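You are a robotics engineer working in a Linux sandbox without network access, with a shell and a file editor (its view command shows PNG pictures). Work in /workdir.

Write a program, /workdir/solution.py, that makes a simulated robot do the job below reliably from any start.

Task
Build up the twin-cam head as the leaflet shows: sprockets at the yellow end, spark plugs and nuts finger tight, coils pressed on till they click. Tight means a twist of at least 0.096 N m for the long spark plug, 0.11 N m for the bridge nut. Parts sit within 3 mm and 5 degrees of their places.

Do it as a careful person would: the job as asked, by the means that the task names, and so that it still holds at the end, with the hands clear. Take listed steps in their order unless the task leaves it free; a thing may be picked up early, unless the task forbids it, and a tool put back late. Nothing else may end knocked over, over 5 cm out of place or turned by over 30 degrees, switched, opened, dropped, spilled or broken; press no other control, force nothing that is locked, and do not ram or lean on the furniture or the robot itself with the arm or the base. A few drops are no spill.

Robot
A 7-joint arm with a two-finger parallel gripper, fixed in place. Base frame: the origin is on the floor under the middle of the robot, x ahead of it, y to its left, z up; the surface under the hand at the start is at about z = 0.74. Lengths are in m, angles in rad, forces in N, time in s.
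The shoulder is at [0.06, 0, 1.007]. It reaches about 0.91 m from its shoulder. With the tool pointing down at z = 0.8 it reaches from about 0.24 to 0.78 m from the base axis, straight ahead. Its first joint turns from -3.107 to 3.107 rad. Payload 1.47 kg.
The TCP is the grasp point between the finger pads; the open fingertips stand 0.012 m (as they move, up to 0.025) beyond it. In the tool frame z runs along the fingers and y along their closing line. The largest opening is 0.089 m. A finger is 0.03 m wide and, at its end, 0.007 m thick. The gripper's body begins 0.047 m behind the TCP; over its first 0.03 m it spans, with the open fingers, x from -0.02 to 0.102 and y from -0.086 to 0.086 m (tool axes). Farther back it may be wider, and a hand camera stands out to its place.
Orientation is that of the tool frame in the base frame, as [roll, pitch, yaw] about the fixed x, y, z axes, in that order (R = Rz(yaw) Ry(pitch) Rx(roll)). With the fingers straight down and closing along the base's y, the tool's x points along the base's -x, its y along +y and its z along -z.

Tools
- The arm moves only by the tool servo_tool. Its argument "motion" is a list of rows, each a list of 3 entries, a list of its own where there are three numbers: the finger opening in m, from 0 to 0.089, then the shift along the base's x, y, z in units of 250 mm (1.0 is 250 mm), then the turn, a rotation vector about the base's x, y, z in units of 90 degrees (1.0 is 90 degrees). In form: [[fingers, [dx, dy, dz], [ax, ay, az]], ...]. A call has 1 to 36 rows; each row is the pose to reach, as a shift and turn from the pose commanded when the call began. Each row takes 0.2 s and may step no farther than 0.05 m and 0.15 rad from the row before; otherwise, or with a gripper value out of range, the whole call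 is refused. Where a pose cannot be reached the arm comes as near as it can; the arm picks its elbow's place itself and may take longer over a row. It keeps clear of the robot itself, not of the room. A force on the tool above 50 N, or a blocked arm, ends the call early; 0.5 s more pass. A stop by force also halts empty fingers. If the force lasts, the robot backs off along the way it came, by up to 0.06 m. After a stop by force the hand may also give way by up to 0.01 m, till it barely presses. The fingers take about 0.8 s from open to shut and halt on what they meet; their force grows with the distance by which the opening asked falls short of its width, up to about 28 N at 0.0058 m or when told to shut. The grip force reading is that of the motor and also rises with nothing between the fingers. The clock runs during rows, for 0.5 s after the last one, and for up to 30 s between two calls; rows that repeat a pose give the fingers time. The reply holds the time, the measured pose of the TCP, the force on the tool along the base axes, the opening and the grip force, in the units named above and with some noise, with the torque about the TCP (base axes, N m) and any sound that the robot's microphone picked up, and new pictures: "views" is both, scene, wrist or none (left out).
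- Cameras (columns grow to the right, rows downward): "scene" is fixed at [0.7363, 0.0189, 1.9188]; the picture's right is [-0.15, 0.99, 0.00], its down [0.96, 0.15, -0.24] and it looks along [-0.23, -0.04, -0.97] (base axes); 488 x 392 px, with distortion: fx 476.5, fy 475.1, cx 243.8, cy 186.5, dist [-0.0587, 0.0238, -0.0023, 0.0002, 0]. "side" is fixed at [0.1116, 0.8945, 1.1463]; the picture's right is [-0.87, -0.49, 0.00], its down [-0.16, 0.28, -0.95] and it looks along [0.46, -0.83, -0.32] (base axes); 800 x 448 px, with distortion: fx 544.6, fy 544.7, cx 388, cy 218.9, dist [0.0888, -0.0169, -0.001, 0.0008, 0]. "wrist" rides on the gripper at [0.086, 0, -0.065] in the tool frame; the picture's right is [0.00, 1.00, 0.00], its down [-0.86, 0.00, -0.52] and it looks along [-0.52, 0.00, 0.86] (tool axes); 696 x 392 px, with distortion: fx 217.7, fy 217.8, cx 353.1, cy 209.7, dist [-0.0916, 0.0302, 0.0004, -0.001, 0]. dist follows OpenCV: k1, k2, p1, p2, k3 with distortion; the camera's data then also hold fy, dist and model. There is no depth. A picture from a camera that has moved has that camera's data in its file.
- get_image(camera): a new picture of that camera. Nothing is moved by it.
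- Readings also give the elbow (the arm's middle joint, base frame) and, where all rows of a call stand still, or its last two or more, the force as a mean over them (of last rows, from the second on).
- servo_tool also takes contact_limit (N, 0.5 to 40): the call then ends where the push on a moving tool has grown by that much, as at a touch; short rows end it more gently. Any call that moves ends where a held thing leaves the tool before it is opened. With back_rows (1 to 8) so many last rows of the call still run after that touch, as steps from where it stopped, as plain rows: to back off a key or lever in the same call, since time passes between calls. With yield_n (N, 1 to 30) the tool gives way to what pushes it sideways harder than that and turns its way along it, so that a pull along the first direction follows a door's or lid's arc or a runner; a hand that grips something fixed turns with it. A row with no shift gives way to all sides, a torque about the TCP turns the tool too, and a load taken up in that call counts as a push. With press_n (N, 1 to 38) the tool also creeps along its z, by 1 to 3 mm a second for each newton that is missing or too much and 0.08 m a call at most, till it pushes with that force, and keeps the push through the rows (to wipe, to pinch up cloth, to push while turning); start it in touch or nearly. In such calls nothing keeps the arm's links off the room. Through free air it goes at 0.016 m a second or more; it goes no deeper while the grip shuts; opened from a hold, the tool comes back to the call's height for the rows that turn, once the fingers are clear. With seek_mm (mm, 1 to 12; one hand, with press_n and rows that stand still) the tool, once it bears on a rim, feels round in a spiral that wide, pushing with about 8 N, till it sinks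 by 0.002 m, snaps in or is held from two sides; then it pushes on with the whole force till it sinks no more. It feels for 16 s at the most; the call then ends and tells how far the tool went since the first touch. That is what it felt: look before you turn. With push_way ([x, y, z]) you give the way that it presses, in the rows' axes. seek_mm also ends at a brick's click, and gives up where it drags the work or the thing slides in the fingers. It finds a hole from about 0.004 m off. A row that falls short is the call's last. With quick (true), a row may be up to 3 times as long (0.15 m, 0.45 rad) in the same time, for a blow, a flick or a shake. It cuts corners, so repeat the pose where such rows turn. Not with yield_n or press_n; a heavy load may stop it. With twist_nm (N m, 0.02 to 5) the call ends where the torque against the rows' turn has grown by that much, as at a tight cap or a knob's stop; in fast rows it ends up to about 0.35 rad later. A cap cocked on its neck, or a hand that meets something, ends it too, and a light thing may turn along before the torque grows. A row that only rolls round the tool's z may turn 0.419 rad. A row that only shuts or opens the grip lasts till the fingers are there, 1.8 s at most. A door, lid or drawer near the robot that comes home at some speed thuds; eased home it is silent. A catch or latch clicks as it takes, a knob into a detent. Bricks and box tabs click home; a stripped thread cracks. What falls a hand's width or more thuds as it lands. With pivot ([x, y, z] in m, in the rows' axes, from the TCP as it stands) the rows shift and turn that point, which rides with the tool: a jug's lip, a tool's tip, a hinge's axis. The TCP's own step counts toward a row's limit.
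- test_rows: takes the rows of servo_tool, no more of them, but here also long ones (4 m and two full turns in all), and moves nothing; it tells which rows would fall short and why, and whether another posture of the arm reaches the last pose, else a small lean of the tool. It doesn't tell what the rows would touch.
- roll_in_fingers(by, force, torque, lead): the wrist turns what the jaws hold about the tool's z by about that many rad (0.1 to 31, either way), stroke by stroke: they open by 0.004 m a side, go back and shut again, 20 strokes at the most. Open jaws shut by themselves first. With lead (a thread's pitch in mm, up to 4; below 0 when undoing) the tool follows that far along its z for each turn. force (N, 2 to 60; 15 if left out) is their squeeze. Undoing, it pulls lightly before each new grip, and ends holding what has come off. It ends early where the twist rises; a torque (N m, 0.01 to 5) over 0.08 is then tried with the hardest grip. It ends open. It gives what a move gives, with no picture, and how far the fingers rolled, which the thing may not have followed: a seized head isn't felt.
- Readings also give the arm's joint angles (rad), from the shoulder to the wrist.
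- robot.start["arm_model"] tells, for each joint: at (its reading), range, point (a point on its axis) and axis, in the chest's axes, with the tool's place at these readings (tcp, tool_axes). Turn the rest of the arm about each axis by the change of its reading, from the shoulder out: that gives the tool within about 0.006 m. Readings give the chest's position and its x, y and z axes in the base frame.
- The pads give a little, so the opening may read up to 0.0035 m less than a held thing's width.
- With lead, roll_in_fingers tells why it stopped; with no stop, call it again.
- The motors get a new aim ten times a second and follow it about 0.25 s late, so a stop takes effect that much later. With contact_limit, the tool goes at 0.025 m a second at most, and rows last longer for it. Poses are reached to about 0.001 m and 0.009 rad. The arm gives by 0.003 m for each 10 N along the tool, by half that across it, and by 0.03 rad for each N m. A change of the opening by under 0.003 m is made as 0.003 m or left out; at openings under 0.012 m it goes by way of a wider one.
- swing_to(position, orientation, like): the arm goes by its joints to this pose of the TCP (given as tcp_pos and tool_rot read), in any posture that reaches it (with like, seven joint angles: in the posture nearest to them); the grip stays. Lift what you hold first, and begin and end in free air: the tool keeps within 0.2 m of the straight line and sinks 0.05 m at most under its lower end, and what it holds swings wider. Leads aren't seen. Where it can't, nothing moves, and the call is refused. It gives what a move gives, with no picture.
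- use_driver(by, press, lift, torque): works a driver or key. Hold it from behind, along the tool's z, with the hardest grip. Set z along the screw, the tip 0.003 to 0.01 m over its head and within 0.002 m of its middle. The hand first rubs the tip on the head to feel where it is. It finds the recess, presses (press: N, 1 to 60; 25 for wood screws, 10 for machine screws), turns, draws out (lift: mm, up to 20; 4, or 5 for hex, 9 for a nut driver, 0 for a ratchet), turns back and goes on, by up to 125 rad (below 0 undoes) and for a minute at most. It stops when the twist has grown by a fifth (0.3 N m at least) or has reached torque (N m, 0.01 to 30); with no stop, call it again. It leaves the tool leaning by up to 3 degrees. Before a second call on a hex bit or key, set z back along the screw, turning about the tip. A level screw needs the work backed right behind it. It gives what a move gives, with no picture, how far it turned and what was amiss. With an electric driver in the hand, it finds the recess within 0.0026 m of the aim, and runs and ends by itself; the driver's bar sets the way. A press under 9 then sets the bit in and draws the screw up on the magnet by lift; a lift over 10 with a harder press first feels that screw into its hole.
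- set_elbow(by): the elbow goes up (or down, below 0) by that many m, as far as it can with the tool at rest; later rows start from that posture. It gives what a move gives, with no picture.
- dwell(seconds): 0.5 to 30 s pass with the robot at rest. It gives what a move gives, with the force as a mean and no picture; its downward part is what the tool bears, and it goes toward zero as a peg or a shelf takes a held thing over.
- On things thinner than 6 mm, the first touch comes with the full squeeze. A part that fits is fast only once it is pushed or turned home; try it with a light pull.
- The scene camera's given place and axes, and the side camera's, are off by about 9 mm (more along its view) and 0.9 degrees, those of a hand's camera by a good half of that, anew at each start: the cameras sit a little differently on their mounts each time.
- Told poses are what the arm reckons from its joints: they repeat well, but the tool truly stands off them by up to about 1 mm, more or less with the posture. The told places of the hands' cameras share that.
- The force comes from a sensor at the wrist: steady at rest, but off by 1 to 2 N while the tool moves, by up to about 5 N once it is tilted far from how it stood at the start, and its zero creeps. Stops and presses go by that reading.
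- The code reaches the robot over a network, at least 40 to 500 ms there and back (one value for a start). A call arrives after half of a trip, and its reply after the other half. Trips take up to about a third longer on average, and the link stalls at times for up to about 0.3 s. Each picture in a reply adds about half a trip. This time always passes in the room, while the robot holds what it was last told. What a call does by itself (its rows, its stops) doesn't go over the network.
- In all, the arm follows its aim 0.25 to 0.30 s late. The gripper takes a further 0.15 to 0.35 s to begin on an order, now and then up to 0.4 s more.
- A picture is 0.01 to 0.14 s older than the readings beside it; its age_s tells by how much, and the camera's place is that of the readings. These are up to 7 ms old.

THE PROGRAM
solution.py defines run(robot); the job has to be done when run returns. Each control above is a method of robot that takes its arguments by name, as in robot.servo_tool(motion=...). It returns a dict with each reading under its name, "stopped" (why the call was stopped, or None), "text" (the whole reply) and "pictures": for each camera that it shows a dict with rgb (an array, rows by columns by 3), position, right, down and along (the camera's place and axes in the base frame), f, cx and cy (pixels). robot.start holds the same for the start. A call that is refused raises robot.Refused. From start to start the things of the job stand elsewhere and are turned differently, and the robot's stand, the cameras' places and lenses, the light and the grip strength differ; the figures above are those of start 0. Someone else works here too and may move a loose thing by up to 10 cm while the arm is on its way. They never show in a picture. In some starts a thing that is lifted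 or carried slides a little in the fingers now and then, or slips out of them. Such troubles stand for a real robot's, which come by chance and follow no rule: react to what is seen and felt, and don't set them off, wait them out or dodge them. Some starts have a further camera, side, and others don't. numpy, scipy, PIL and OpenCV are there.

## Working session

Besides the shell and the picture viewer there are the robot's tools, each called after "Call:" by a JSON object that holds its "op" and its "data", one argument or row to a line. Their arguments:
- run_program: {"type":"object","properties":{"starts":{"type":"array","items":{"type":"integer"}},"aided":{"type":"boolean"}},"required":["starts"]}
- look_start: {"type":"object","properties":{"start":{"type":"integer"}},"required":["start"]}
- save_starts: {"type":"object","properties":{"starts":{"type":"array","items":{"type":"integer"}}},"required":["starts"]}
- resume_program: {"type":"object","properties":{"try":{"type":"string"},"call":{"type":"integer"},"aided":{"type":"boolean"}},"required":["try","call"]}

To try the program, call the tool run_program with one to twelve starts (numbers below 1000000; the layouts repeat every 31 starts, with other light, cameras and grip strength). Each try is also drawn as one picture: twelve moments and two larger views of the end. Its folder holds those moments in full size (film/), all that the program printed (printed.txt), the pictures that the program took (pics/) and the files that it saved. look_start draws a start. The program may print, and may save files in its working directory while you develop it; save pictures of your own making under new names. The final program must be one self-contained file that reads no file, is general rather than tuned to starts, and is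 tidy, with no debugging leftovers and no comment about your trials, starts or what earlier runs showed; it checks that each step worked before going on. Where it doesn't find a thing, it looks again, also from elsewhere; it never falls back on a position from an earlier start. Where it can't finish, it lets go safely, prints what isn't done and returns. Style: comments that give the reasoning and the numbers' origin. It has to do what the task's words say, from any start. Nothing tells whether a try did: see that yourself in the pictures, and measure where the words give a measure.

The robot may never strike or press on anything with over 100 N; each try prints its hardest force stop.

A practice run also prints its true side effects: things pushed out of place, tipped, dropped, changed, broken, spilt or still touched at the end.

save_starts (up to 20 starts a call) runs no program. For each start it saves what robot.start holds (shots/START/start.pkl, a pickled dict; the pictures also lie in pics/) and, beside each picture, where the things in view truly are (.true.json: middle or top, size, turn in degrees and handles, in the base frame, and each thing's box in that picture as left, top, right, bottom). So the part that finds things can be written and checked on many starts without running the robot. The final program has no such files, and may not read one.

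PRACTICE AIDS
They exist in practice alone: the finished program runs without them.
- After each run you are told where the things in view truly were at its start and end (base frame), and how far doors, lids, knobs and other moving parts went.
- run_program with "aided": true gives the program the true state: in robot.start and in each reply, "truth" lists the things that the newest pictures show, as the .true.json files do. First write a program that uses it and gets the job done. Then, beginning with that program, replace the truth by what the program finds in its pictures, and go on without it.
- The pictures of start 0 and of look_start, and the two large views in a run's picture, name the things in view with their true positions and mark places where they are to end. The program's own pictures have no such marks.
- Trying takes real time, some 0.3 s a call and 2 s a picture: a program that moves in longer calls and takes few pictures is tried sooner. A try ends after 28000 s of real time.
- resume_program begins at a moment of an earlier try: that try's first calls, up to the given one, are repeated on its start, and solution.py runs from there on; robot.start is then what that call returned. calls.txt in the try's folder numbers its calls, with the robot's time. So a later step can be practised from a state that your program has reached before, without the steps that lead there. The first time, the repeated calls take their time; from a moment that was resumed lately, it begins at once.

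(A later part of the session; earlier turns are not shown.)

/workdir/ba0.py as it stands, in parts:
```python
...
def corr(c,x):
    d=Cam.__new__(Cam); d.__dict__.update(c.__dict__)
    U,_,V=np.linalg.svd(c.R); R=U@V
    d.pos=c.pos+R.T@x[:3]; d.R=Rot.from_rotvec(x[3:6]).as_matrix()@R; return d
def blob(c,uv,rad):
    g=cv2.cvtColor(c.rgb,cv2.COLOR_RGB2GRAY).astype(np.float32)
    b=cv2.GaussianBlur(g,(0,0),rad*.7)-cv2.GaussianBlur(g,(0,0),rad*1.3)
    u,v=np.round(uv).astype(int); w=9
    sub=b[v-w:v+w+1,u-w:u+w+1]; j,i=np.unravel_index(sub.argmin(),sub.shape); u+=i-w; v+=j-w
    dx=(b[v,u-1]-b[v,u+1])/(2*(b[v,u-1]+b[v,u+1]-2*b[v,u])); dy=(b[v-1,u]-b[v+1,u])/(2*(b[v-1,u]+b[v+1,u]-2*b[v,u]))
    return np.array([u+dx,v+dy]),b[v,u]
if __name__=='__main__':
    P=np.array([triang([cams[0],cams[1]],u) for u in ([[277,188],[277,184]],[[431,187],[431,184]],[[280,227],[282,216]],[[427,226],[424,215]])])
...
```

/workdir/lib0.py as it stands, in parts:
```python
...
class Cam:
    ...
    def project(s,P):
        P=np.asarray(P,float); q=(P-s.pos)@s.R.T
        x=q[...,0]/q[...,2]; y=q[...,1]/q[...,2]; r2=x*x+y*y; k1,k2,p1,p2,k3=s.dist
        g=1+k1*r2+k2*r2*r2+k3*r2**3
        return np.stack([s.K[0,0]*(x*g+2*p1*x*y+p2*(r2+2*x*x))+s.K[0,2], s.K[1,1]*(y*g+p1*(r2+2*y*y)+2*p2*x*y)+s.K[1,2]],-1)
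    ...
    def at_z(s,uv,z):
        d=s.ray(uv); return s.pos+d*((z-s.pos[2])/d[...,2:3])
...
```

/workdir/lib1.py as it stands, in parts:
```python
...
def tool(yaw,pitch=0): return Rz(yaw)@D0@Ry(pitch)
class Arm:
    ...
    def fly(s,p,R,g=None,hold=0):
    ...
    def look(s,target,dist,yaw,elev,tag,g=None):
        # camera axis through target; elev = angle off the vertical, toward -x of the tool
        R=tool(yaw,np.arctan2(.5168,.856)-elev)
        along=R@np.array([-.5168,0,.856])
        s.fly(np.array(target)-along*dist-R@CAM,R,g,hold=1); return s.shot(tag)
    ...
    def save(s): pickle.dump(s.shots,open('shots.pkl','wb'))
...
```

```bash
cd /workdir; cat > viz.py <<'E'
from lib1 import *
def ortho(c,o,ax,ay,w,h,res=.00025,grid=.01):
    # picture of the plane through o spanned by ax (right), ay (up)
    xs=np.arange(-w/2,w/2+1e-9,res); ys=np.arange(h/2,-h/2-1e-9,-res)
    P=np.array(o)+xs[None,:,None]*np.array(ax)+ys[:,None,None]*np.array(ay)
    uv=c.project(P).astype(np.float32)
    im=cv2.remap(np.ascontiguousarray(c.rgb[:,:,::-1]),uv[...,0],uv[...,1],cv2.INTER_CUBIC)
    if grid:
        for x in np.arange(-int(w/2/grid),int(w/2/grid)+1)*grid:
            for y in np.arange(-int(h/2/grid),int(h/2/grid)+1)*grid:
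                p=(int(round((x+w/2)/res)),int(round((h/2-y)/res)))
                cv2.drawMarker(im,p,(0,0,255) if abs(x)<1e-6 or abs(y)<1e-6 else (0,255,255),cv2.MARKER_CROSS,5,1)
    return im
def zoom(c,P,half=40,k=6,curves=(),upright=False):
    uv=c.project(P); M=np.array([[1/k,0,uv[0]-half],[0,1/k,uv[1]-half]])
    im=cv2.warpAffine(np.ascontiguousarray(c.rgb[:,:,::-1]),M,(int(2*half*k),int(2*half*k)),flags=cv2.INTER_CUBIC|cv2.WARP_INVERSE_MAP)
    for C in curves:
        q=(c.project(C)-uv+half)*k
        for p in q.reshape(-1,2): cv2.circle(im,(int(round(p[0])),int(round(p[1]))),1,(0,0,255),-1)
    return im[::-1,::-1].copy() if upright else im
def tile(ims,n):
    h=max(i.shape[0] for i in ims); w=max(i.shape[1] for i in ims)
    ims=[np.pad(i,((0,h-i.shape[0]),(0,w-i.shape[1]),(0,0))) for i in ims]
    ims+=[ims[0]*0]*(-len(ims)%n)
    return np.vstack([np.hstack(ims[i:i+n]) for i in range(0,len(ims),n)])
def circle(c,r,n=48):
    t=np.arange(n)*2*np.pi/n; return np.array(c)+r*np.c_[np.cos(t),np.sin(t),0*t]
E
cat > solution.py <<'E'
import sys,os
sys.path.insert(0,'/workdir')
from lib1 import *
def run(robot):
    a=Arm(robot); r=np.radians
    H=np.array([.5695,-.051,.82])
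    a.fly([.45,.1,1.05],tool(r(90)))
    o=a.look(H,.19,r(90),r(15),'head'); print(o.keys(),o['text'])
    for yaw,el in ((0,0),(-90,15),(-140,30),(140,30)): a.look(H,.19,r(yaw),r(el),'head')
    # close-ups of well, bore, stud, saddle
    for yaw in (90,-90,0):
        a.look(H+[0,.036 if yaw>=0 else -.036,0],.14,r(yaw),r(10),'well')
    a.look(H+[-.04,.02,0],.14,r(0),r(20),'bore')
    a.fly([.5,.1,1.0],tool(r(90)))
    # low views of the +y end
    a.look([.57,.04,.85],.17,r(90),r(65),'end')
    a.look([.50,.04,.87],.14,r(90),r(70),'end')
    a.look([.50,.04,.87],.14,r(140),r(70),'end')
    a.fly([.45,.2,1.0],tool(r(90)))
    for yaw,el in ((90,0),(90,50),(0,50)): a.look([.476,.196,.755],.14,r(yaw),r(el),'bridge')
    a.fly([.45,.3,.95],tool(r(90)))
    for yaw,el in ((90,0),(90,55),(0,55)): a.look([.39,.40,.75],.135,r(yaw),r(el),'nut')
    for yaw,el in ((90,0),(90,55),(0,55)): a.look([.521,.437,.755],.135,r(yaw),r(el),'tappet')
    a.fly([.45,.3,1.05],tool(r(0)))
    a.fly([.45,-.3,1.05],tool(r(-90)))
    for yaw,el in ((-90,10),(-170,30),(-170,65),(-130,60)): a.look([.455,-.24,.795],.15,r(yaw),r(el),'plug')
    a.fly([.45,-.3,1.0],tool(r(-90)))
    for yaw,el in ((-90,0),(-90,45),(-180,45),(0,20)): a.look([.362,-.318,.76],.16,r(yaw),r(el),'coil')
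    a.fly([.45,-.3,1.0],tool(r(-90)))
    for yaw,el in ((-90,0),(-90,45),(0,45)): a.look([.418,-.45,.76],.16,r(yaw),r(el),'coil2')
    a.fly([.6,-.35,1.0],tool(r(0)))
    for yaw,el in ((0,0),(0,45),(-90,30),(-90,60),(-170,45)): a.look([.66,-.33,.783],.2,r(yaw),r(el),'cam')
    a.look([.614,-.42,.783],.15,r(0),r(10),'cam'); a.look([.614,-.24,.783],.15,r(0),r(10),'cam'); a.look([.704,-.41,.783],.15,r(0),r(30),'cam')
    a.save()
E
```

```text
(no output)
```

Call:
{"op": "run_program", "data": {
  "starts": [0]
}}

```text
start 0: the program ran to its end; ended at 140 s after 93 calls; force stops 0; side effects: none; picture: runs/005_start0/film.png
truly, at the start (base frame, m): bucket tappet middle [0.533, 0.255, 0.753], turned 155.0 degrees; bucket tappet middle [0.596, 0.421, 0.753], turned -119.0 degrees; bucket tappet middle [0.74, 0.245, 0.753], turned -10.0 degrees; bucket tappet middle [0.521, 0.437, 0.753], turned -101.0 degrees; bucket tappet middle [0.749, 0.332, 0.753], turned 41.0 degrees; bucket tappet middle [0.398, -0.013, 0.753], turned -34.0 degrees; bucket tappet middle [0.724, 0.45, 0.753], turned 107.0 degrees; bucket tappet middle [0.696, -0.037, 0.753], turned 117.0 degrees; inlet camshaft middle [0.614, -0.33, 0.783], turned -90.0 degrees; exhaust camshaft middle [0.704, -0.321, 0.783], turned -90.0 degrees; cam bridge middle [0.437, 0.123, 0.752], turned -106.0 degrees; cam bridge middle [0.476, 0.196, 0.752], turned 80.0 degrees; long spark plug middle [0.461, -0.213, 0.788], turned -101.0 degrees; long spark plug middle [0.45, -0.272, 0.788], turned -101.0 degrees; pencil coil middle [0.362, -0.318, 0.76], turned -170.0 degrees; pencil coil middle [0.418, -0.45, 0.762], turned -63.0 degrees
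truly, at the end (base frame, m): bucket tappet middle [0.533, 0.255, 0.753], turned 155.0 degrees; bucket tappet middle [0.596, 0.421, 0.753], turned -119.0 degrees; bucket tappet middle [0.74, 0.245, 0.753], turned -10.0 degrees; bucket tappet middle [0.521, 0.437, 0.753], turned -101.0 degrees; bucket tappet middle [0.749, 0.332, 0.753], turned 41.0 degrees; bucket tappet middle [0.398, -0.013, 0.753], turned -34.0 degrees; bucket tappet middle [0.724, 0.45, 0.753], turned 107.0 degrees; bucket tappet middle [0.696, -0.037, 0.753], turned 117.0 degrees; inlet camshaft middle [0.614, -0.33, 0.783], turned -90.0 degrees; exhaust camshaft middle [0.704, -0.321, 0.783], turned -90.0 degrees; cam bridge middle [0.437, 0.123, 0.752], turned -106.0 degrees; cam bridge middle [0.476, 0.196, 0.752], turned 80.0 degrees; long spark plug middle [0.461, -0.213, 0.788], turned -101.0 degrees; long spark plug middle [0.45, -0.272, 0.788], turned -101.0 degrees; pencil coil middle [0.362, -0.318, 0.76], turned -170.0 degrees; pencil coil middle [0.418, -0.45, 0.762], turned -63.0 degrees
dict_keys(['stopped', 'text', 'taken', 'pictures']) taken
FLY None time: 121.8
tcp_pos: [0.6796, -0.3306, 0.8818]
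tool_rot: [-3.131, 0.032, 0.0]
wrist_force: [-0.5, -0.4, 0.3]
ft_torque: [0.04, -0.08, -0.01]
finger_gap: 0.0888
grasp_force: 0.0
joint angles: [-0.302, 1.19, -0.731, 0.529, 0.658, 1.574, -0.644]
elbow: [0.3229, -0.1191, 1.0799]
out of reach, approached as far as the arm can: row 5 (row 5: the arm is stretched; short by 0.009 m and 0.087 rad)
joints allow a turn about the tool's z of: [3.665, -2.443]
chest position: [-0.0001, 0.0, 1.0068]
chest axes: [[1.0, 0.0, 0.0], [0.0, 1.0, 0.0], [0.0, 0.0, 1.0]]
FLY None time: 126.3
tcp_pos: [0.659, -0.3571, 0.8851]
tool_rot: [3.135, 0.094, -1.571]
wrist_force: [0.0, -0.2, -0.2]
ft_torque: [0.04, 0.0, 0.01]
finger_gap: 0.0888
grasp_force: 0.0
joint angles: [-0.449, 1.269, -0.785, 0.333, 0.812, 1.695, 0.894]
elbow: [0.306, -0.1601, 1.0589]
out of reach, approached as far as the arm can: row 2 (row 2: the arm is stretched; short by 0.015 m and 0.14 rad)
joints allow a turn about the tool's z of: [2.094, -4.014]
chest position: [-0.0001, 0.0, 1.0068]
chest axes: [[1.0, -0.0001, 0.0], [0.0001, 1.0, 0.0], [0.0, 0.0, 1.0]]
FLY None time: 140.0
tcp_pos: [0.6827, -0.3861, 0.8448]
tool_rot: [3.14, -0.063, -0.003]
wrist_force: [0.0, -0.4, 0.2]
ft_torque: [0.06, 0.0, 0.0]
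finger_gap: 0.0888
grasp_force: 0.0
joint angles: [-0.468, 1.288, -0.501, 0.403, 0.517, 1.445, -0.658]
elbow: [0.311, -0.1549, 1.044]
out of reach, approached as far as the arm can: row 5 (row 5: the arm is stretched; short by 0.027 m and 0.052 rad)
joints allow a turn about the tool's z of: [3.665, -2.443]
chest position: [-0.0001, 0.0, 1.0068]
chest axes: [[1.0, 0.0, 0.0], [0.0, 1.0, 0.0], [0.0, 0.0, 1.0]]
```

```bash
cd /workdir; cat > m5.py <<'E'
from viz import *
from ba0 import corr,blob
from scipy.optimize import least_squares
np.set_printoptions(precision=4,suppress=True,linewidth=150)
S5=pickle.load(open('runs/005_start0/shots.pkl','rb'))
S4=[s for s in pickle.load(open('runs/004_start0/shots.pkl','rb')) if s['tag']=='head']
x=np.load('x004.npy')
def cams(tag): return [corr(Cam(s['pic']),x) for s in S4+S5 if s['tag']==tag]
E
python3 -c "
from m5 import *
C=cams('head')+cams('well')
P=np.array([[ 0.5894,0.0261,0.8208],[ 0.5895,-0.1278,0.8204],[ 0.5495,0.026,0.8209],[ 0.5494,-0.1279,0.8204]])
for c in C[10:]: print(np.round([blob(c,c.project(p),3.5)[0]-c.project(p) for p in P],2).ravel())
H=[.5695,-.0509,.8206]
cv2.imwrite('v/a.png',tile([ortho(C[11],H,[0,-1,0],[1,0,0],.22,.18),ortho(C[10],H,[0,-1,0],[1,0,0],.22,.18)],2))
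cv2.imwrite('v/b.png',tile([cv2.resize(c.rgb[::-1,::-1,::-1],None,fx=1.4,fy=1.4,interpolation=cv2.INTER_CUBIC) for c in cams('well')[:2]+cams('end')[:2]],2))
"
```

```text
[ 0.53 -0.34  0.34  0.34  0.28 -0.91  0.33  0.29]
[-0.89 -0.6  -0.56 -0.75 -0.89 -0.29 -0.44 -0.48]
[-0.5   0.51 -0.84  1.   -0.33  0.69 -0.5   1.05]
[-0.1   0.68 -0.05  1.5   0.28  0.59  0.91  1.73]
[0.62 0.66 0.11 0.97 0.31 0.86 0.27 0.85]
[1.7  4.61 0.84 4.38 1.03 4.36 0.08 4.29]
[-1.19  5.16 -2.22  6.17 -0.19  5.31  2.32  4.2 ]
[ 2.63  1.34  6.13 -2.96  2.38  1.52  4.75  1.52]
```

View /workdir/v/a.png

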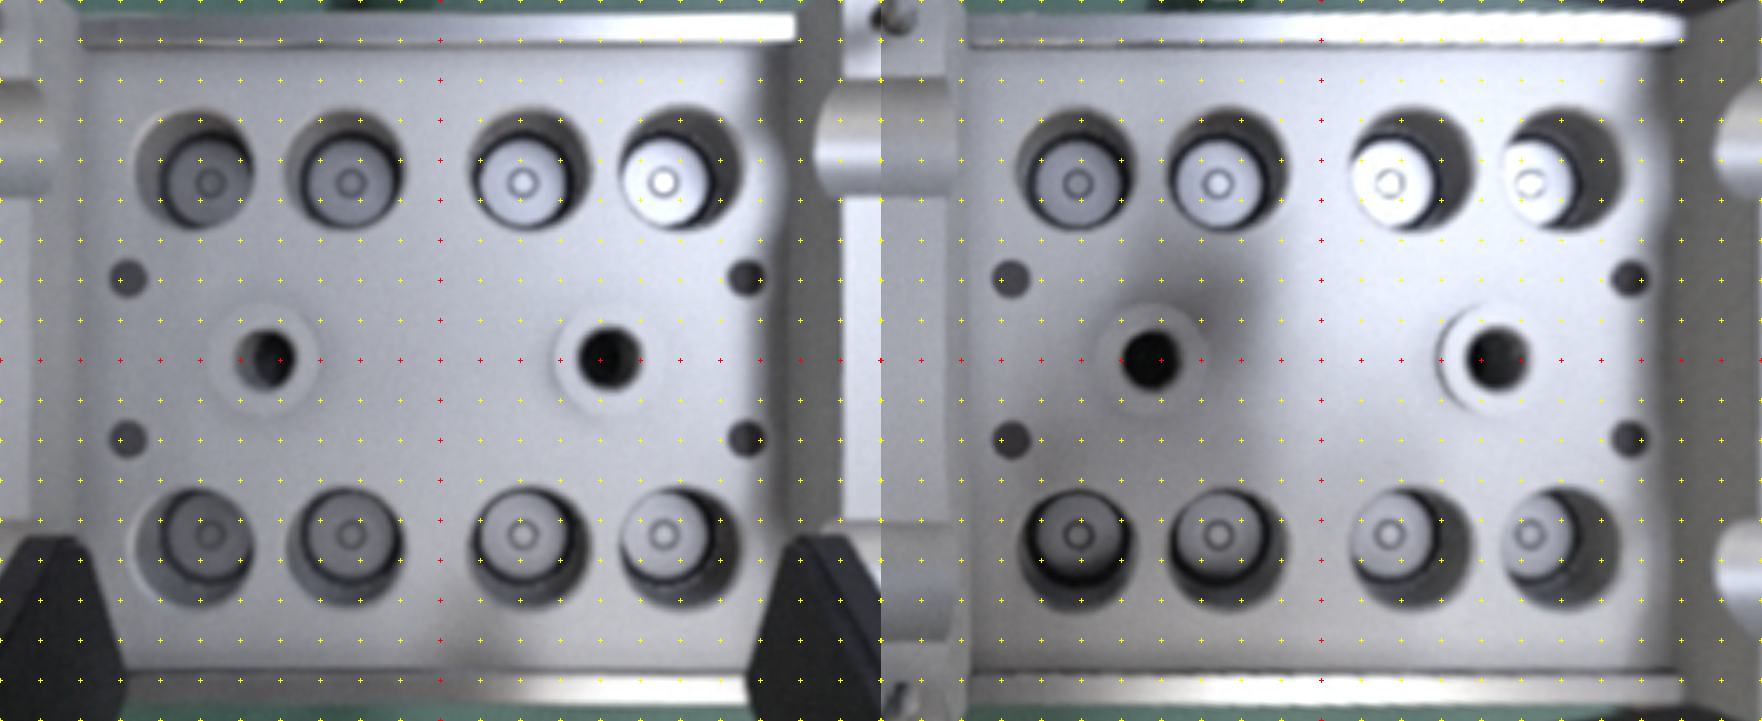

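View /workdir/v/b.png

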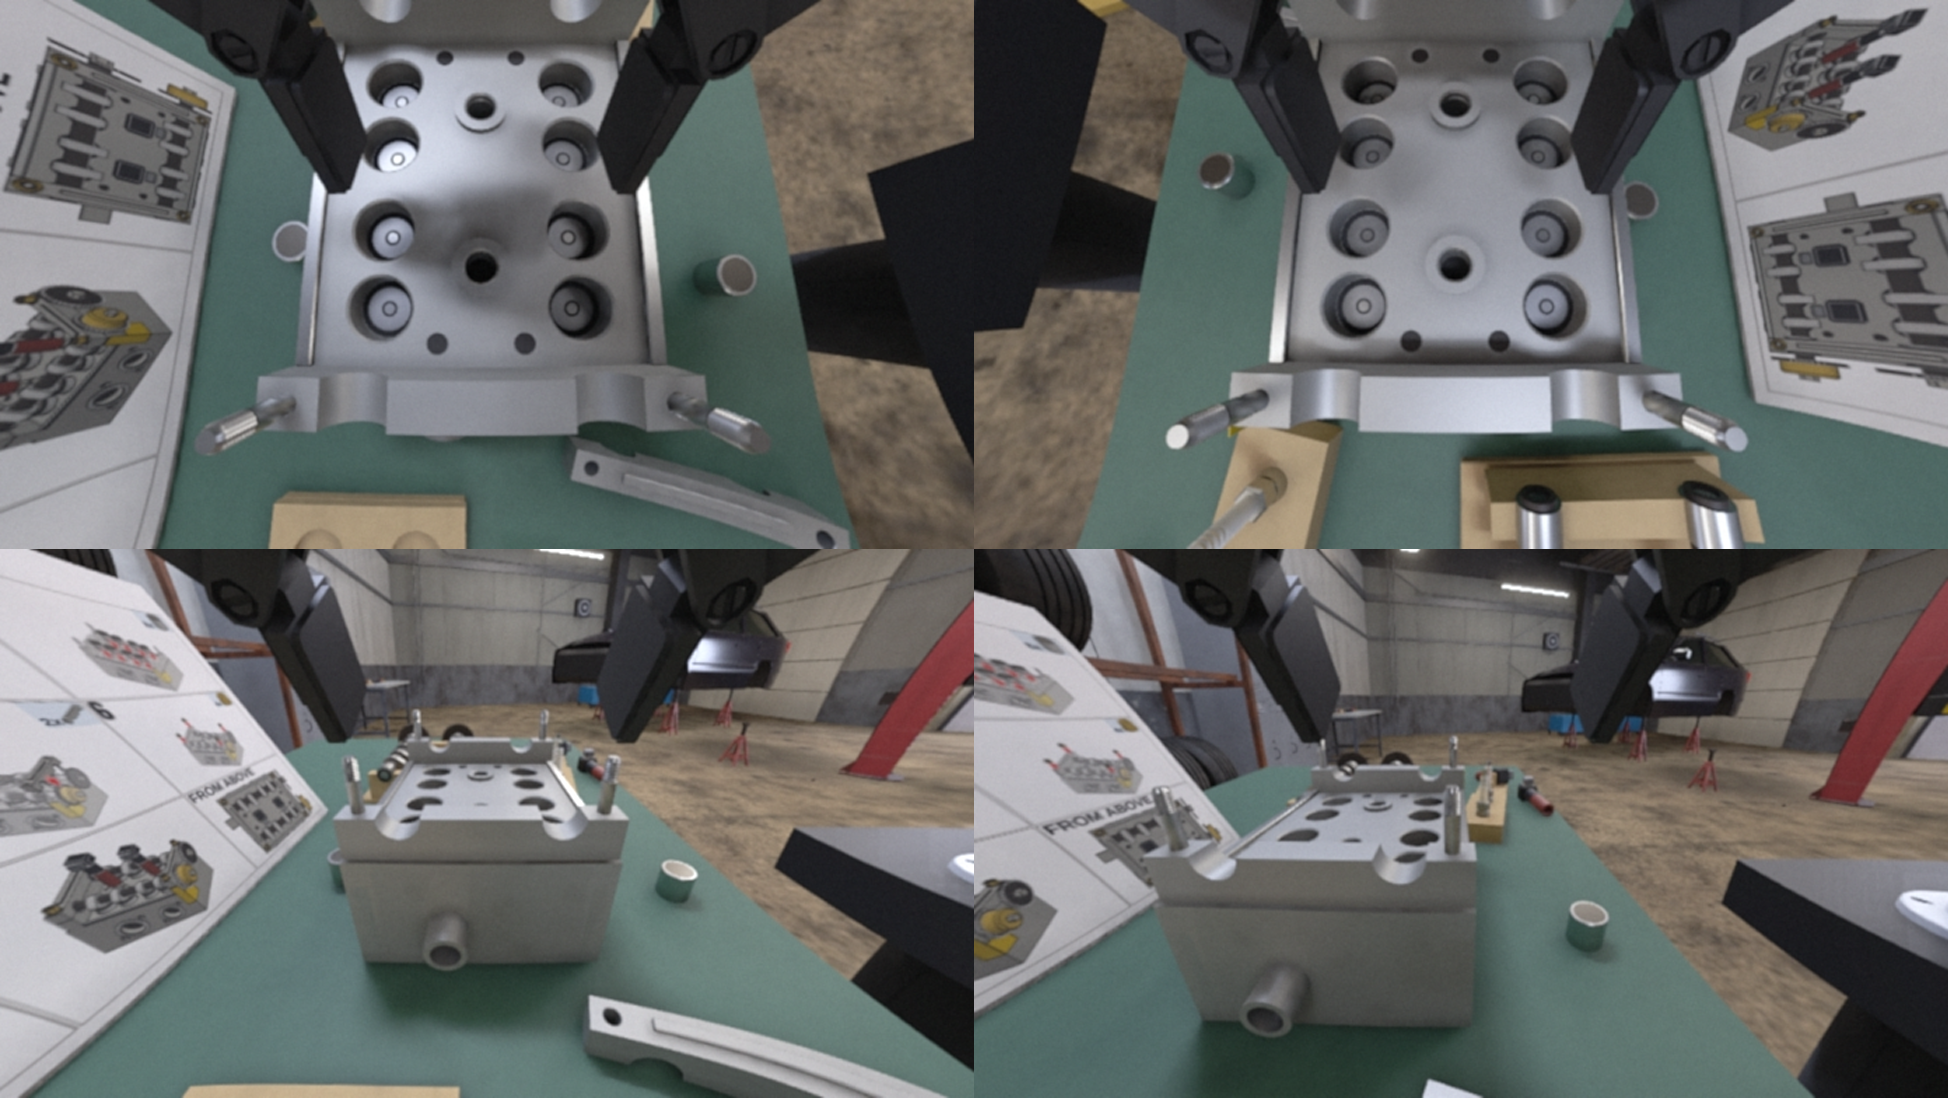

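```bash
cd /workdir; cat > ba1.py <<'E'
from m5 import *
def ba(S,x,intr=False):
    C=[Cam(s['pic']) for s in S]
    P=np.array([[ 0.5894,0.0261,0.8208],[ 0.5895,-0.1278,0.8204],[ 0.5495,0.026,0.8209],[ 0.5494,-0.1279,0.8204]])
    v=np.r_[x,P.ravel(),0,0,0,0]
    def cc(c,v):
        d=corr(c,v[:6]); d.K=d.K.copy(); d.K[0,0]*=1+v[18]; d.K[1,1]*=1+v[18]; d.K[0,2]+=v[19]*200; d.K[1,2]+=v[20]*200; d.dist=d.dist+[v[21],0,0,0,0]; return d
    for it in range(4):
        obs=[]
        for k,c in enumerate(C):
            for j in range(4):
                uv,s=blob(c,cc(c,v).project(P[j]),3.5)
                if s<-12: obs.append((k,j,uv))
        def res(v):
            c2=[cc(c,v) for c in C]; Q=v[6:18].reshape(4,3)
            return np.concatenate([c2[k].project(Q[j])-uv for k,j,uv in obs]+[v[:3]/.02,v[3:6]/.03,v[18:]/(.1 if intr else 1e-6)])
        r=least_squares(res,v,loss='soft_l1',f_scale=.3,x_scale=.001); v=r.x; P=v[6:18].reshape(4,3)
    print(len(obs),v[:6],v[18:],np.median(np.abs(r.fun))); print(P)
    for k in range(len(C)): print(k,np.round([r.fun[2*i:2*i+2] for i,o in enumerate(obs) if o[0]==k],2).ravel(),S[k]['pic']['age_s'])
    return v
S=[s for s in S5 if s['tag'] in('head','well','bore')]
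ba(S,x); ba(S+S4,x); ba(S+S4,x,True)
E
python3 ba1.py
```

```text
36 [-0.0026 -0.0009  0.001   0.0183 -0.0147  0.0082] [ 0. -0. -0.  0.] 0.29028240579756925
[[ 0.588   0.0223  0.8221]
 [ 0.5894 -0.1231  0.822 ]
 [ 0.5503  0.0222  0.8217]
 [ 0.5511 -0.1235  0.8216]]
0 [ 0.01  0.75  0.13 -0.3   0.07  0.96 -0.2  -0.25] 0.026
1 [ 0.23  0.66  0.12  0.38  0.4   0.5  -0.19  0.43] 0.014
2 [ 0.3   0.07  0.2   0.09 -0.05 -0.35  0.57  0.1 ] 0.04
3 [-0.21  0.01 -0.1   0.77 -0.62  0.21 -0.58  0.1 ] 0.029
4 [-0.22  0.8   0.37 -0.02  0.56  0.46 -0.05 -0.07] 0.019
5 [-0.25 -1.44  0.35 -0.12 -0.86 -1.59  0.2   0.02] 0.021
6 [ 1.11 -0.07  1.19 -2.01  0.36 -0.85 -1.33 -0.06] 0.032
7 [-0.52 -0.27 -0.63  3.61 -0.33  0.49 -0.37  0.07] 0.044
8 [-0.12 -2.69  4.37 -0.44 -0.28 -0.91  2.17  0.06] 0.023
76 [-0.0019 -0.0007  0.0006  0.0164 -0.0111  0.0107] [ 0. -0. -0.  0.] 0.22383461372581337
[[ 0.5881  0.023   0.8212]
 [ 0.5898 -0.124   0.8211]
 [ 0.55    0.0226  0.8212]
 [ 0.5513 -0.1243  0.821 ]]
0 [0.13 0.46 0.27 0.08 0.01 0.91 0.04 0.09] 0.026
1 [0.29 0.71 0.7  0.52 0.43 0.7  0.34 0.51] 0.014
2 [ 0.28  0.13  0.16 -0.52  0.14 -0.11  0.39 -0.36] 0.04
3 [ 0.02 -0.01 -0.45  0.03 -0.25  0.25 -1.06 -0.28] 0.029
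4 [ 0.14  0.35  0.27 -0.11  0.6   0.06  0.01 -0.02] 0.019
5 [-0.51 -2.1   0.16 -0.11 -1.24 -1.95  0.18  0.02] 0.021
6 [ 0.75 -0.51  0.85 -3.12  0.22 -0.87 -1.97 -0.92] 0.032
7 [-1.11 -0.42 -0.6   3.54 -0.78  0.56 -0.14  0.01] 0.044
8 [-0.23 -2.34  4.46 -0.33 -0.33 -0.56  2.48  0.03] 0.023
9 [ 0.15  0.24  0.09 -0.01  0.21  0.16 -0.12  0.01] 0.041
10 [-0.11 -0.1  -0.13 -0.16  0.05 -0.2  -0.38 -0.23] 0.043
11 [-0.14  0.33  0.    0.2  -0.26  0.47 -0.08  0.11] 0.042
12 [-0.06 -0.02 -0.26 -0.62  0.06 -0.05 -0.57 -0.71] 0.045
13 [-0.01  0.13  0.29 -0.02  0.24  0.19  0.13 -0.03] 0.024
14 [ 0.01  0.26  0.17 -0.62  0.19  0.09 -0.2  -0.74] 0.036
15 [ 0.05  0.15  0.07  0.06 -0.03  0.06 -0.25  0.35] 0.017
16 [-0.01 -0.22 -0.65  1.12  0.04 -0.35 -0.47  0.94] 0.03
17 [-0.06 -0.03 -0.4  -0.05 -0.31 -0.02 -0.22 -0.04] 0.032
18 [-0.13  0.04  0.75  1.01 -0.02  0.24  1.11  1.71] 0.035
76 [-0.0008 -0.0014 -0.0088  0.0161 -0.0046  0.0014] [ 0.0437 -0.0008 -0.0033  0.0335] 0.22122474512019608
[[ 0.5889  0.0229  0.821 ]
 [ 0.5889 -0.1241  0.8208]
 [ 0.5507  0.0229  0.821 ]
 [ 0.5505 -0.1242  0.8205]]
0 [-0.05  0.71  0.19  0.01 -0.03  1.21 -0.12 -0.  ] 0.026
1 [0.35 0.6  0.66 0.57 0.46 0.53 0.39 0.63] 0.014
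2 [ 0.14  0.21  0.27  0.04  0.16  0.04  0.24 -0.09] 0.04
3 [ 0.22  0.05 -0.01  0.11 -0.    0.15 -0.65  0.06] 0.029
4 [-0.13  0.29  0.12 -0.22  0.06  0.44 -0.23 -0.3 ] 0.019
5 [-1.09 -0.72  0.13  0.08 -0.52 -0.54  0.09  0.02] 0.021
6 [ 0.66 -0.23  1.74 -1.37  0.32 -0.39 -2.59  0.45] 0.032
7 [-0.46 -0.29 -0.76  3.19 -0.34 -0.45 -0.12 -0.24] 0.044
8 [-0.   -0.76  2.73 -0.31  0.05 -0.1   0.53 -0.02] 0.023
9 [ 0.02 -0.03  0.3  -0.15 -0.02  0.01  0.33 -0.07] 0.041
10 [-0.42 -0.33 -0.03 -0.56 -0.43 -0.32  0.09 -0.7 ] 0.043
11 [-0.12  0.18  0.19  0.26 -0.32  0.27  0.02  0.28] 0.042
12 [ 0.03  0.24 -0.01 -0.83  0.02 -0.07 -0.45 -0.82] 0.045
13 [ 0.11 -0.05  0.17 -0.03  0.22  0.03 -0.15 -0.1 ] 0.024
14 [-0.15  0.2  -0.02 -0.67 -0.01  0.42 -0.67 -0.88] 0.036
15 [-0.18  0.1   0.06 -0.01 -0.11  0.18 -0.05 -0.02] 0.017
16 [-0.39 -0.28 -0.92  1.44 -0.08 -0.32 -0.54  0.47] 0.03
17 [ 0.02  0.14 -0.34 -0.16  0.    0.08 -0.27 -0.32] 0.032
18 [-0.02 -0.    0.9   1.13  0.34  0.05  1.09  1.82] 0.035
```

```bash
cd /workdir; cat > ef.py <<'E'
from viz import *
from ba0 import corr
from scipy.optimize import least_squares
np.set_printoptions(precision=4,suppress=True,linewidth=150)
def gray(c): return cv2.cvtColor(c.rgb,cv2.COLOR_RGB2GRAY).astype(np.float32)
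def edges(img,uv,n,w,sign):
    t=np.arange(-w-1,w+1.01,.25); q=(uv[:,None]+t[None,:,None]*n[:,None]).astype(np.float32)
    pr=cv2.remap(img,q[...,0],q[...,1],cv2.INTER_CUBIC,borderMode=cv2.BORDER_REPLICATE)
    g=pr[:,6:]-pr[:,:-6]; t=t[3:-3]; g=np.where(np.asarray(sign)[:,None]==0,np.abs(g),g*np.asarray(sign)[:,None])
    pk=(g[:,1:-1]>=g[:,2:])&(g[:,1:-1]>=g[:,:-2])
    sc=np.where(pk,g[:,1:-1]*np.exp(-.5*(t[1:-1]/(w*.7))**2),-1); i=sc.argmax(1)+1; k=np.arange(len(i))
    a,b,c=g[k,i-1],g[k,i],g[k,i+1]; d=t[i]+.25*np.clip((a-c)/(2*(a+c-2*b)-1e-9),-1,1)
    return d,np.where(sc.max(1)>0,b,0)
def headpts(m):
    # m: bore u1,u2,v,r, hole u,v,r, well u, r, dz
    P=[];N=[];t=np.arange(24)*2*np.pi/24; e=np.c_[np.cos(t),np.sin(t),0*t]
    for su in(-1,1):
        for sv in(-1,1):
            for u in m[:2]: P.append([su*u,sv*m[2],0]+m[3]*e); N.append(e)
            P.append([su*m[4],sv*m[5],0]+m[6]*e); N.append(e)
        P.append([su*m[7],0,m[9]]+m[8]*e); N.append(e)
    return np.vstack(P),np.vstack(N)
def fit(S,intr=False):
    C=[Cam(s['pic']) for s in S]; G=[gray(c) for c in C]
    v=np.r_[np.zeros(6),.5695,-.0509,.8206,-np.pi/2,.022,.058,.045,.0145,.0735,.019,.0045,.040,.0075,.003,0,0,0,0]
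    v[:6]=[-0.0019,-0.0007,0.0006,0.0164,-0.0111,0.0107]
    def cc(c,v):
        d=corr(c,v[:6]); d.K=d.K.copy(); d.K[0,0]*=1+v[20]; d.K[1,1]*=1+v[20]; d.K[0,2]+=v[21]*200; d.K[1,2]+=v[22]*200; d.dist=d.dist+[v[23],0,0,0,0]; return d
    def world(v):
        P,N=headpts(v[10:20]); R=Rz(v[9]); return P@R.T+v[6:9],N@R.T
    for w in (4,3,2,2,1.5):
        P,N=world(v); T=np.cross([0,0,1],N); obs=[]
        for c,g in zip(C,G):
            c=cc(c,v); uv=c.project(P); t=c.project(P+T*1e-4)-uv; n=np.c_[t[:,1],-t[:,0]]; n/=np.linalg.norm(n,axis=1,keepdims=True)
            n*=np.sign(((c.project(P+N*1e-4)-uv)*n).sum(1))[:,None]
            d,s=edges(g,uv,n,w,np.ones(len(uv))); ok=(s>10)&(uv[:,1]>3)&(uv[:,1]<388)
            obs.append((ok,uv[ok]+d[ok,None]*n[ok],n[ok]))
        def res(v,split=False):
            P,_=world(v); r=[((cc(c,v).project(P[ok])-q)*n).sum(1) for c,(ok,q,n) in zip(C,obs)]
            return r if split else np.concatenate(r+[v[20:]/(.1 if intr else 1e-7)])
        r=least_squares(res,v,loss='soft_l1',f_scale=.3,x_scale=.001); v=r.x
    print(v[:6],v[6:10],v[10:20]*1000,v[20:],np.median(np.abs(r.fun)))
    for k,(rr,(ok,q,n)) in enumerate(zip(res(v,True),obs)):
        good=np.abs(rr)<1.2; print(k,ok.sum(),np.linalg.lstsq(n[good],rr[good],rcond=None)[0].round(2),end=' | ')
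    print(); return v
if __name__=='__main__':
    S5=pickle.load(open('runs/005_start0/shots.pkl','rb'))
    S4=[s for s in pickle.load(open('runs/004_start0/shots.pkl','rb')) if s['tag']=='head']
    S=[s for s in S5 if s['tag'] in('head','well','bore')]
    fit(S); fit(S4); v=fit(S+S4); fit(S+S4,True); np.save('x004.npy',v[:6]); np.save('v004.npy',v)
E
python3 ef.py
```

```text
[-0.      0.0007  0.0015  0.0108 -0.0019  0.0033] [ 0.5698 -0.0504  0.8205 -1.5696] [21.8387 57.676  44.7608 14.2999 73.4235 19.1273  4.5073 40.0415  7.1405  4.0196] [ 0. -0. -0.  0.] 0.28522628591777616
0 331 [ 0.05 -0.01] | 1 335 [0.22 0.02] | 2 336 [-0.11  0.1 ] | 3 336 [-0.06  0.22] | 4 328 [ 0.11 -0.15] | 5 313 [-0.22  0.03] | 6 330 [ 0.08 -0.09] | 7 316 [-0.09 -0.04] | 8 331 [-0.   -0.06] | 
[-0.0007  0.001   0.0002  0.0104 -0.0053  0.0072] [ 0.5697 -0.0506  0.8211 -1.5657] [22.0382 58.0454 45.1262 14.3743 73.543  19.1619  4.4045 40.1274  7.1453  4.2324] [ 0. -0. -0. -0.] 0.2688121854566117
0 335 [ 0.26 -0.1 ] | 1 336 [-0.01 -0.06] | 2 325 [-0.05  0.21] | 3 329 [-0.14 -0.07] | 4 325 [ 0.11 -0.1 ] | 5 324 [-0.07 -0.08] | 6 336 [-0.08  0.01] | 7 336 [0.14 0.09] | 8 336 [-0.12  0.07] | 9 336 [-0.01  0.16] | 
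[ 0.0002  0.0009  0.0011  0.0105 -0.0009  0.0023] [ 0.5697 -0.0505  0.8209 -1.5712] [21.8934 57.7484 44.8458 14.2988 73.3603 19.1116  4.4533 40.0136  7.1419  4.1519] [ 0. -0. -0.  0.] 0.2814466978908233
0 327 [-0.    0.03] | 1 333 [ 0.31 -0.03] | 2 336 [-0.02  0.05] | 3 336 [-0.06  0.25] | 4 327 [ 0.02 -0.08] | 5 315 [-0.29  0.06] | 6 330 [ 0.19 -0.23] | 7 312 [-0.05 -0.05] | 8 332 [0.01 0.01] | 9 335 [ 0.22 -0.08] | 10 336 [-0.07 -0.11] | 11 327 [-0.06  0.16] | 12 329 [-0.19 -0.17] | 13 325 [ 0.17 -0.11] | 14 323 [-0.02 -0.15] | 15 336 [-0.13  0.08] | 16 336 [0.04 0.07] | 17 335 [-0.13  0.22] | 18 336 [-0.05  0.18] | 
[ 0.0003  0.0008 -0.0007  0.0088 -0.0011  0.0017] [ 0.5697 -0.0505  0.8209 -1.5719] [21.9098 57.7356 44.8623 14.2961 73.3718 19.1148  4.4497 40.0453  7.1465  4.2366] [ 0.0079  0.0008 -0.0023  0.0081] 0.2825718449780392
0 327 [-0.01  0.03] | 1 335 [ 0.29 -0.07] | 2 336 [-0.03  0.07] | 3 336 [-0.02  0.27] | 4 328 [ 0.01 -0.08] | 5 315 [-0.29  0.2 ] | 6 330 [ 0.18 -0.13] | 7 316 [ 0.03 -0.09] | 8 331 [0.   0.04] | 9 335 [ 0.23 -0.1 ] | 10 336 [-0.09 -0.14] | 11 328 [-0.07  0.14] | 12 329 [-0.19 -0.18] | 13 325 [ 0.16 -0.13] | 14 322 [-0.04 -0.16] | 15 336 [-0.15  0.06] | 16 336 [0.03 0.07] | 17 335 [-0.12  0.2 ] | 18 336 [-0.03  0.18] | 
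```

```bash
cd /workdir; python3 -c "
from m5 import *
H=np.array([.5697,-.0505,.8209]); U=np.array([0,-1.,0]); V=np.array([1.,0,0]); Z=np.array([0,0,1.])
E=cams('end'); C=cams('head')
ims=[ortho(E[0],H-U*.098,V,Z,.18,.17,.0002),ortho(E[1],H-U*.089+V*-.05+Z*.04,V,Z,.08,.08,.0001)]
ims+=[ortho(C[11],H+Z*.03,U,V,.22,.18,.00025),ortho(E[2],H-U*.089+V*-.069+Z*.04,Rz(np.radians(50))@V,Z,.08,.08,.0001)]
cv2.imwrite('v/a.png',tile(ims,2))
"
```

```text
(no output)
```

View /workdir/v/a.png

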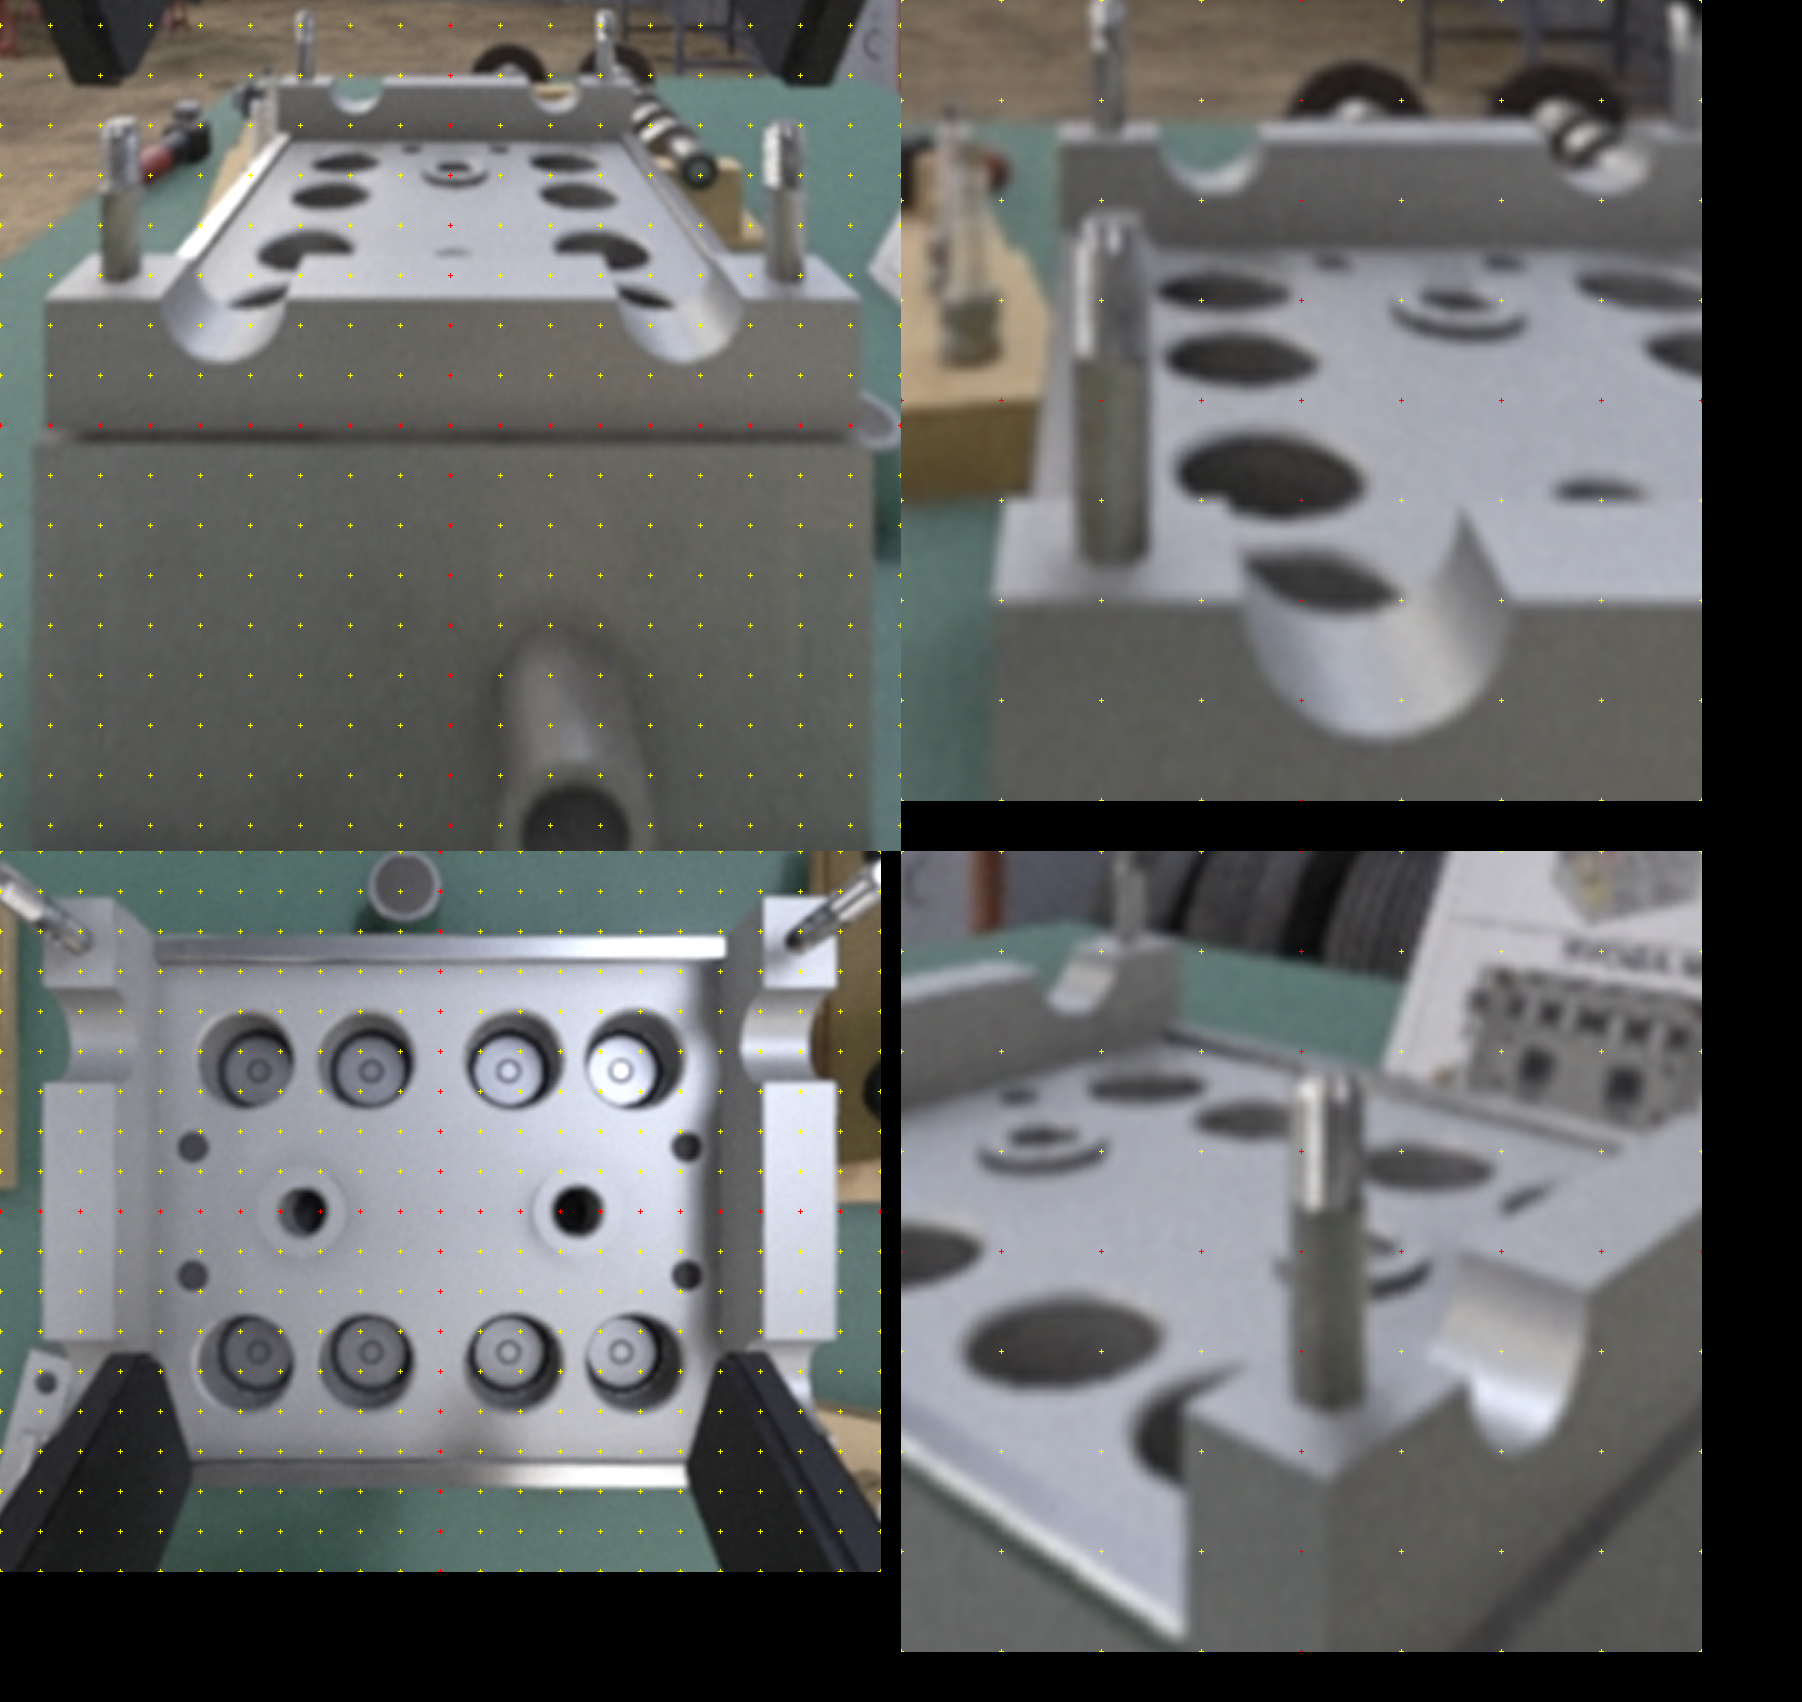

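```bash
cd /workdir; python3 -c "
from m5 import *
Z=np.array([0,0,1.]); X=np.array([1.,0,0]); Y=np.array([0,1.,0])
def face(c,p):
    d=np.array(p)-c.pos; d[2]=0; d/=np.linalg.norm(d); return np.cross(d,Z)
N=cams('nut'); T=cams('tappet'); B=cams('bridge')
n=N[0].at_z([353,210],.75); print(n)
cv2.imwrite('v/b.png',tile([zoom(c,p,60,4,upright=True) for c,p in [(N[0],[.39,.4,.75]),(N[1],[.39,.4,.75]),(N[2],[.39,.4,.75])]+[(c,[.521,.437,.755]) for c in T]],3))
ax=Rz(np.radians(80))@Y
cv2.imwrite('v/a.png',tile([ortho(B[0],[.476,.196,.762],ax,np.cross(Z,ax),.18,.04,.0001),ortho(B[1],np.array([.476,.196,.74])+.009*Rz(np.radians(80))@X+Z*.01,ax,Z,.18,.05,.0001)],1))
"
```

```text
[0.3912 0.398  0.75  ]
```

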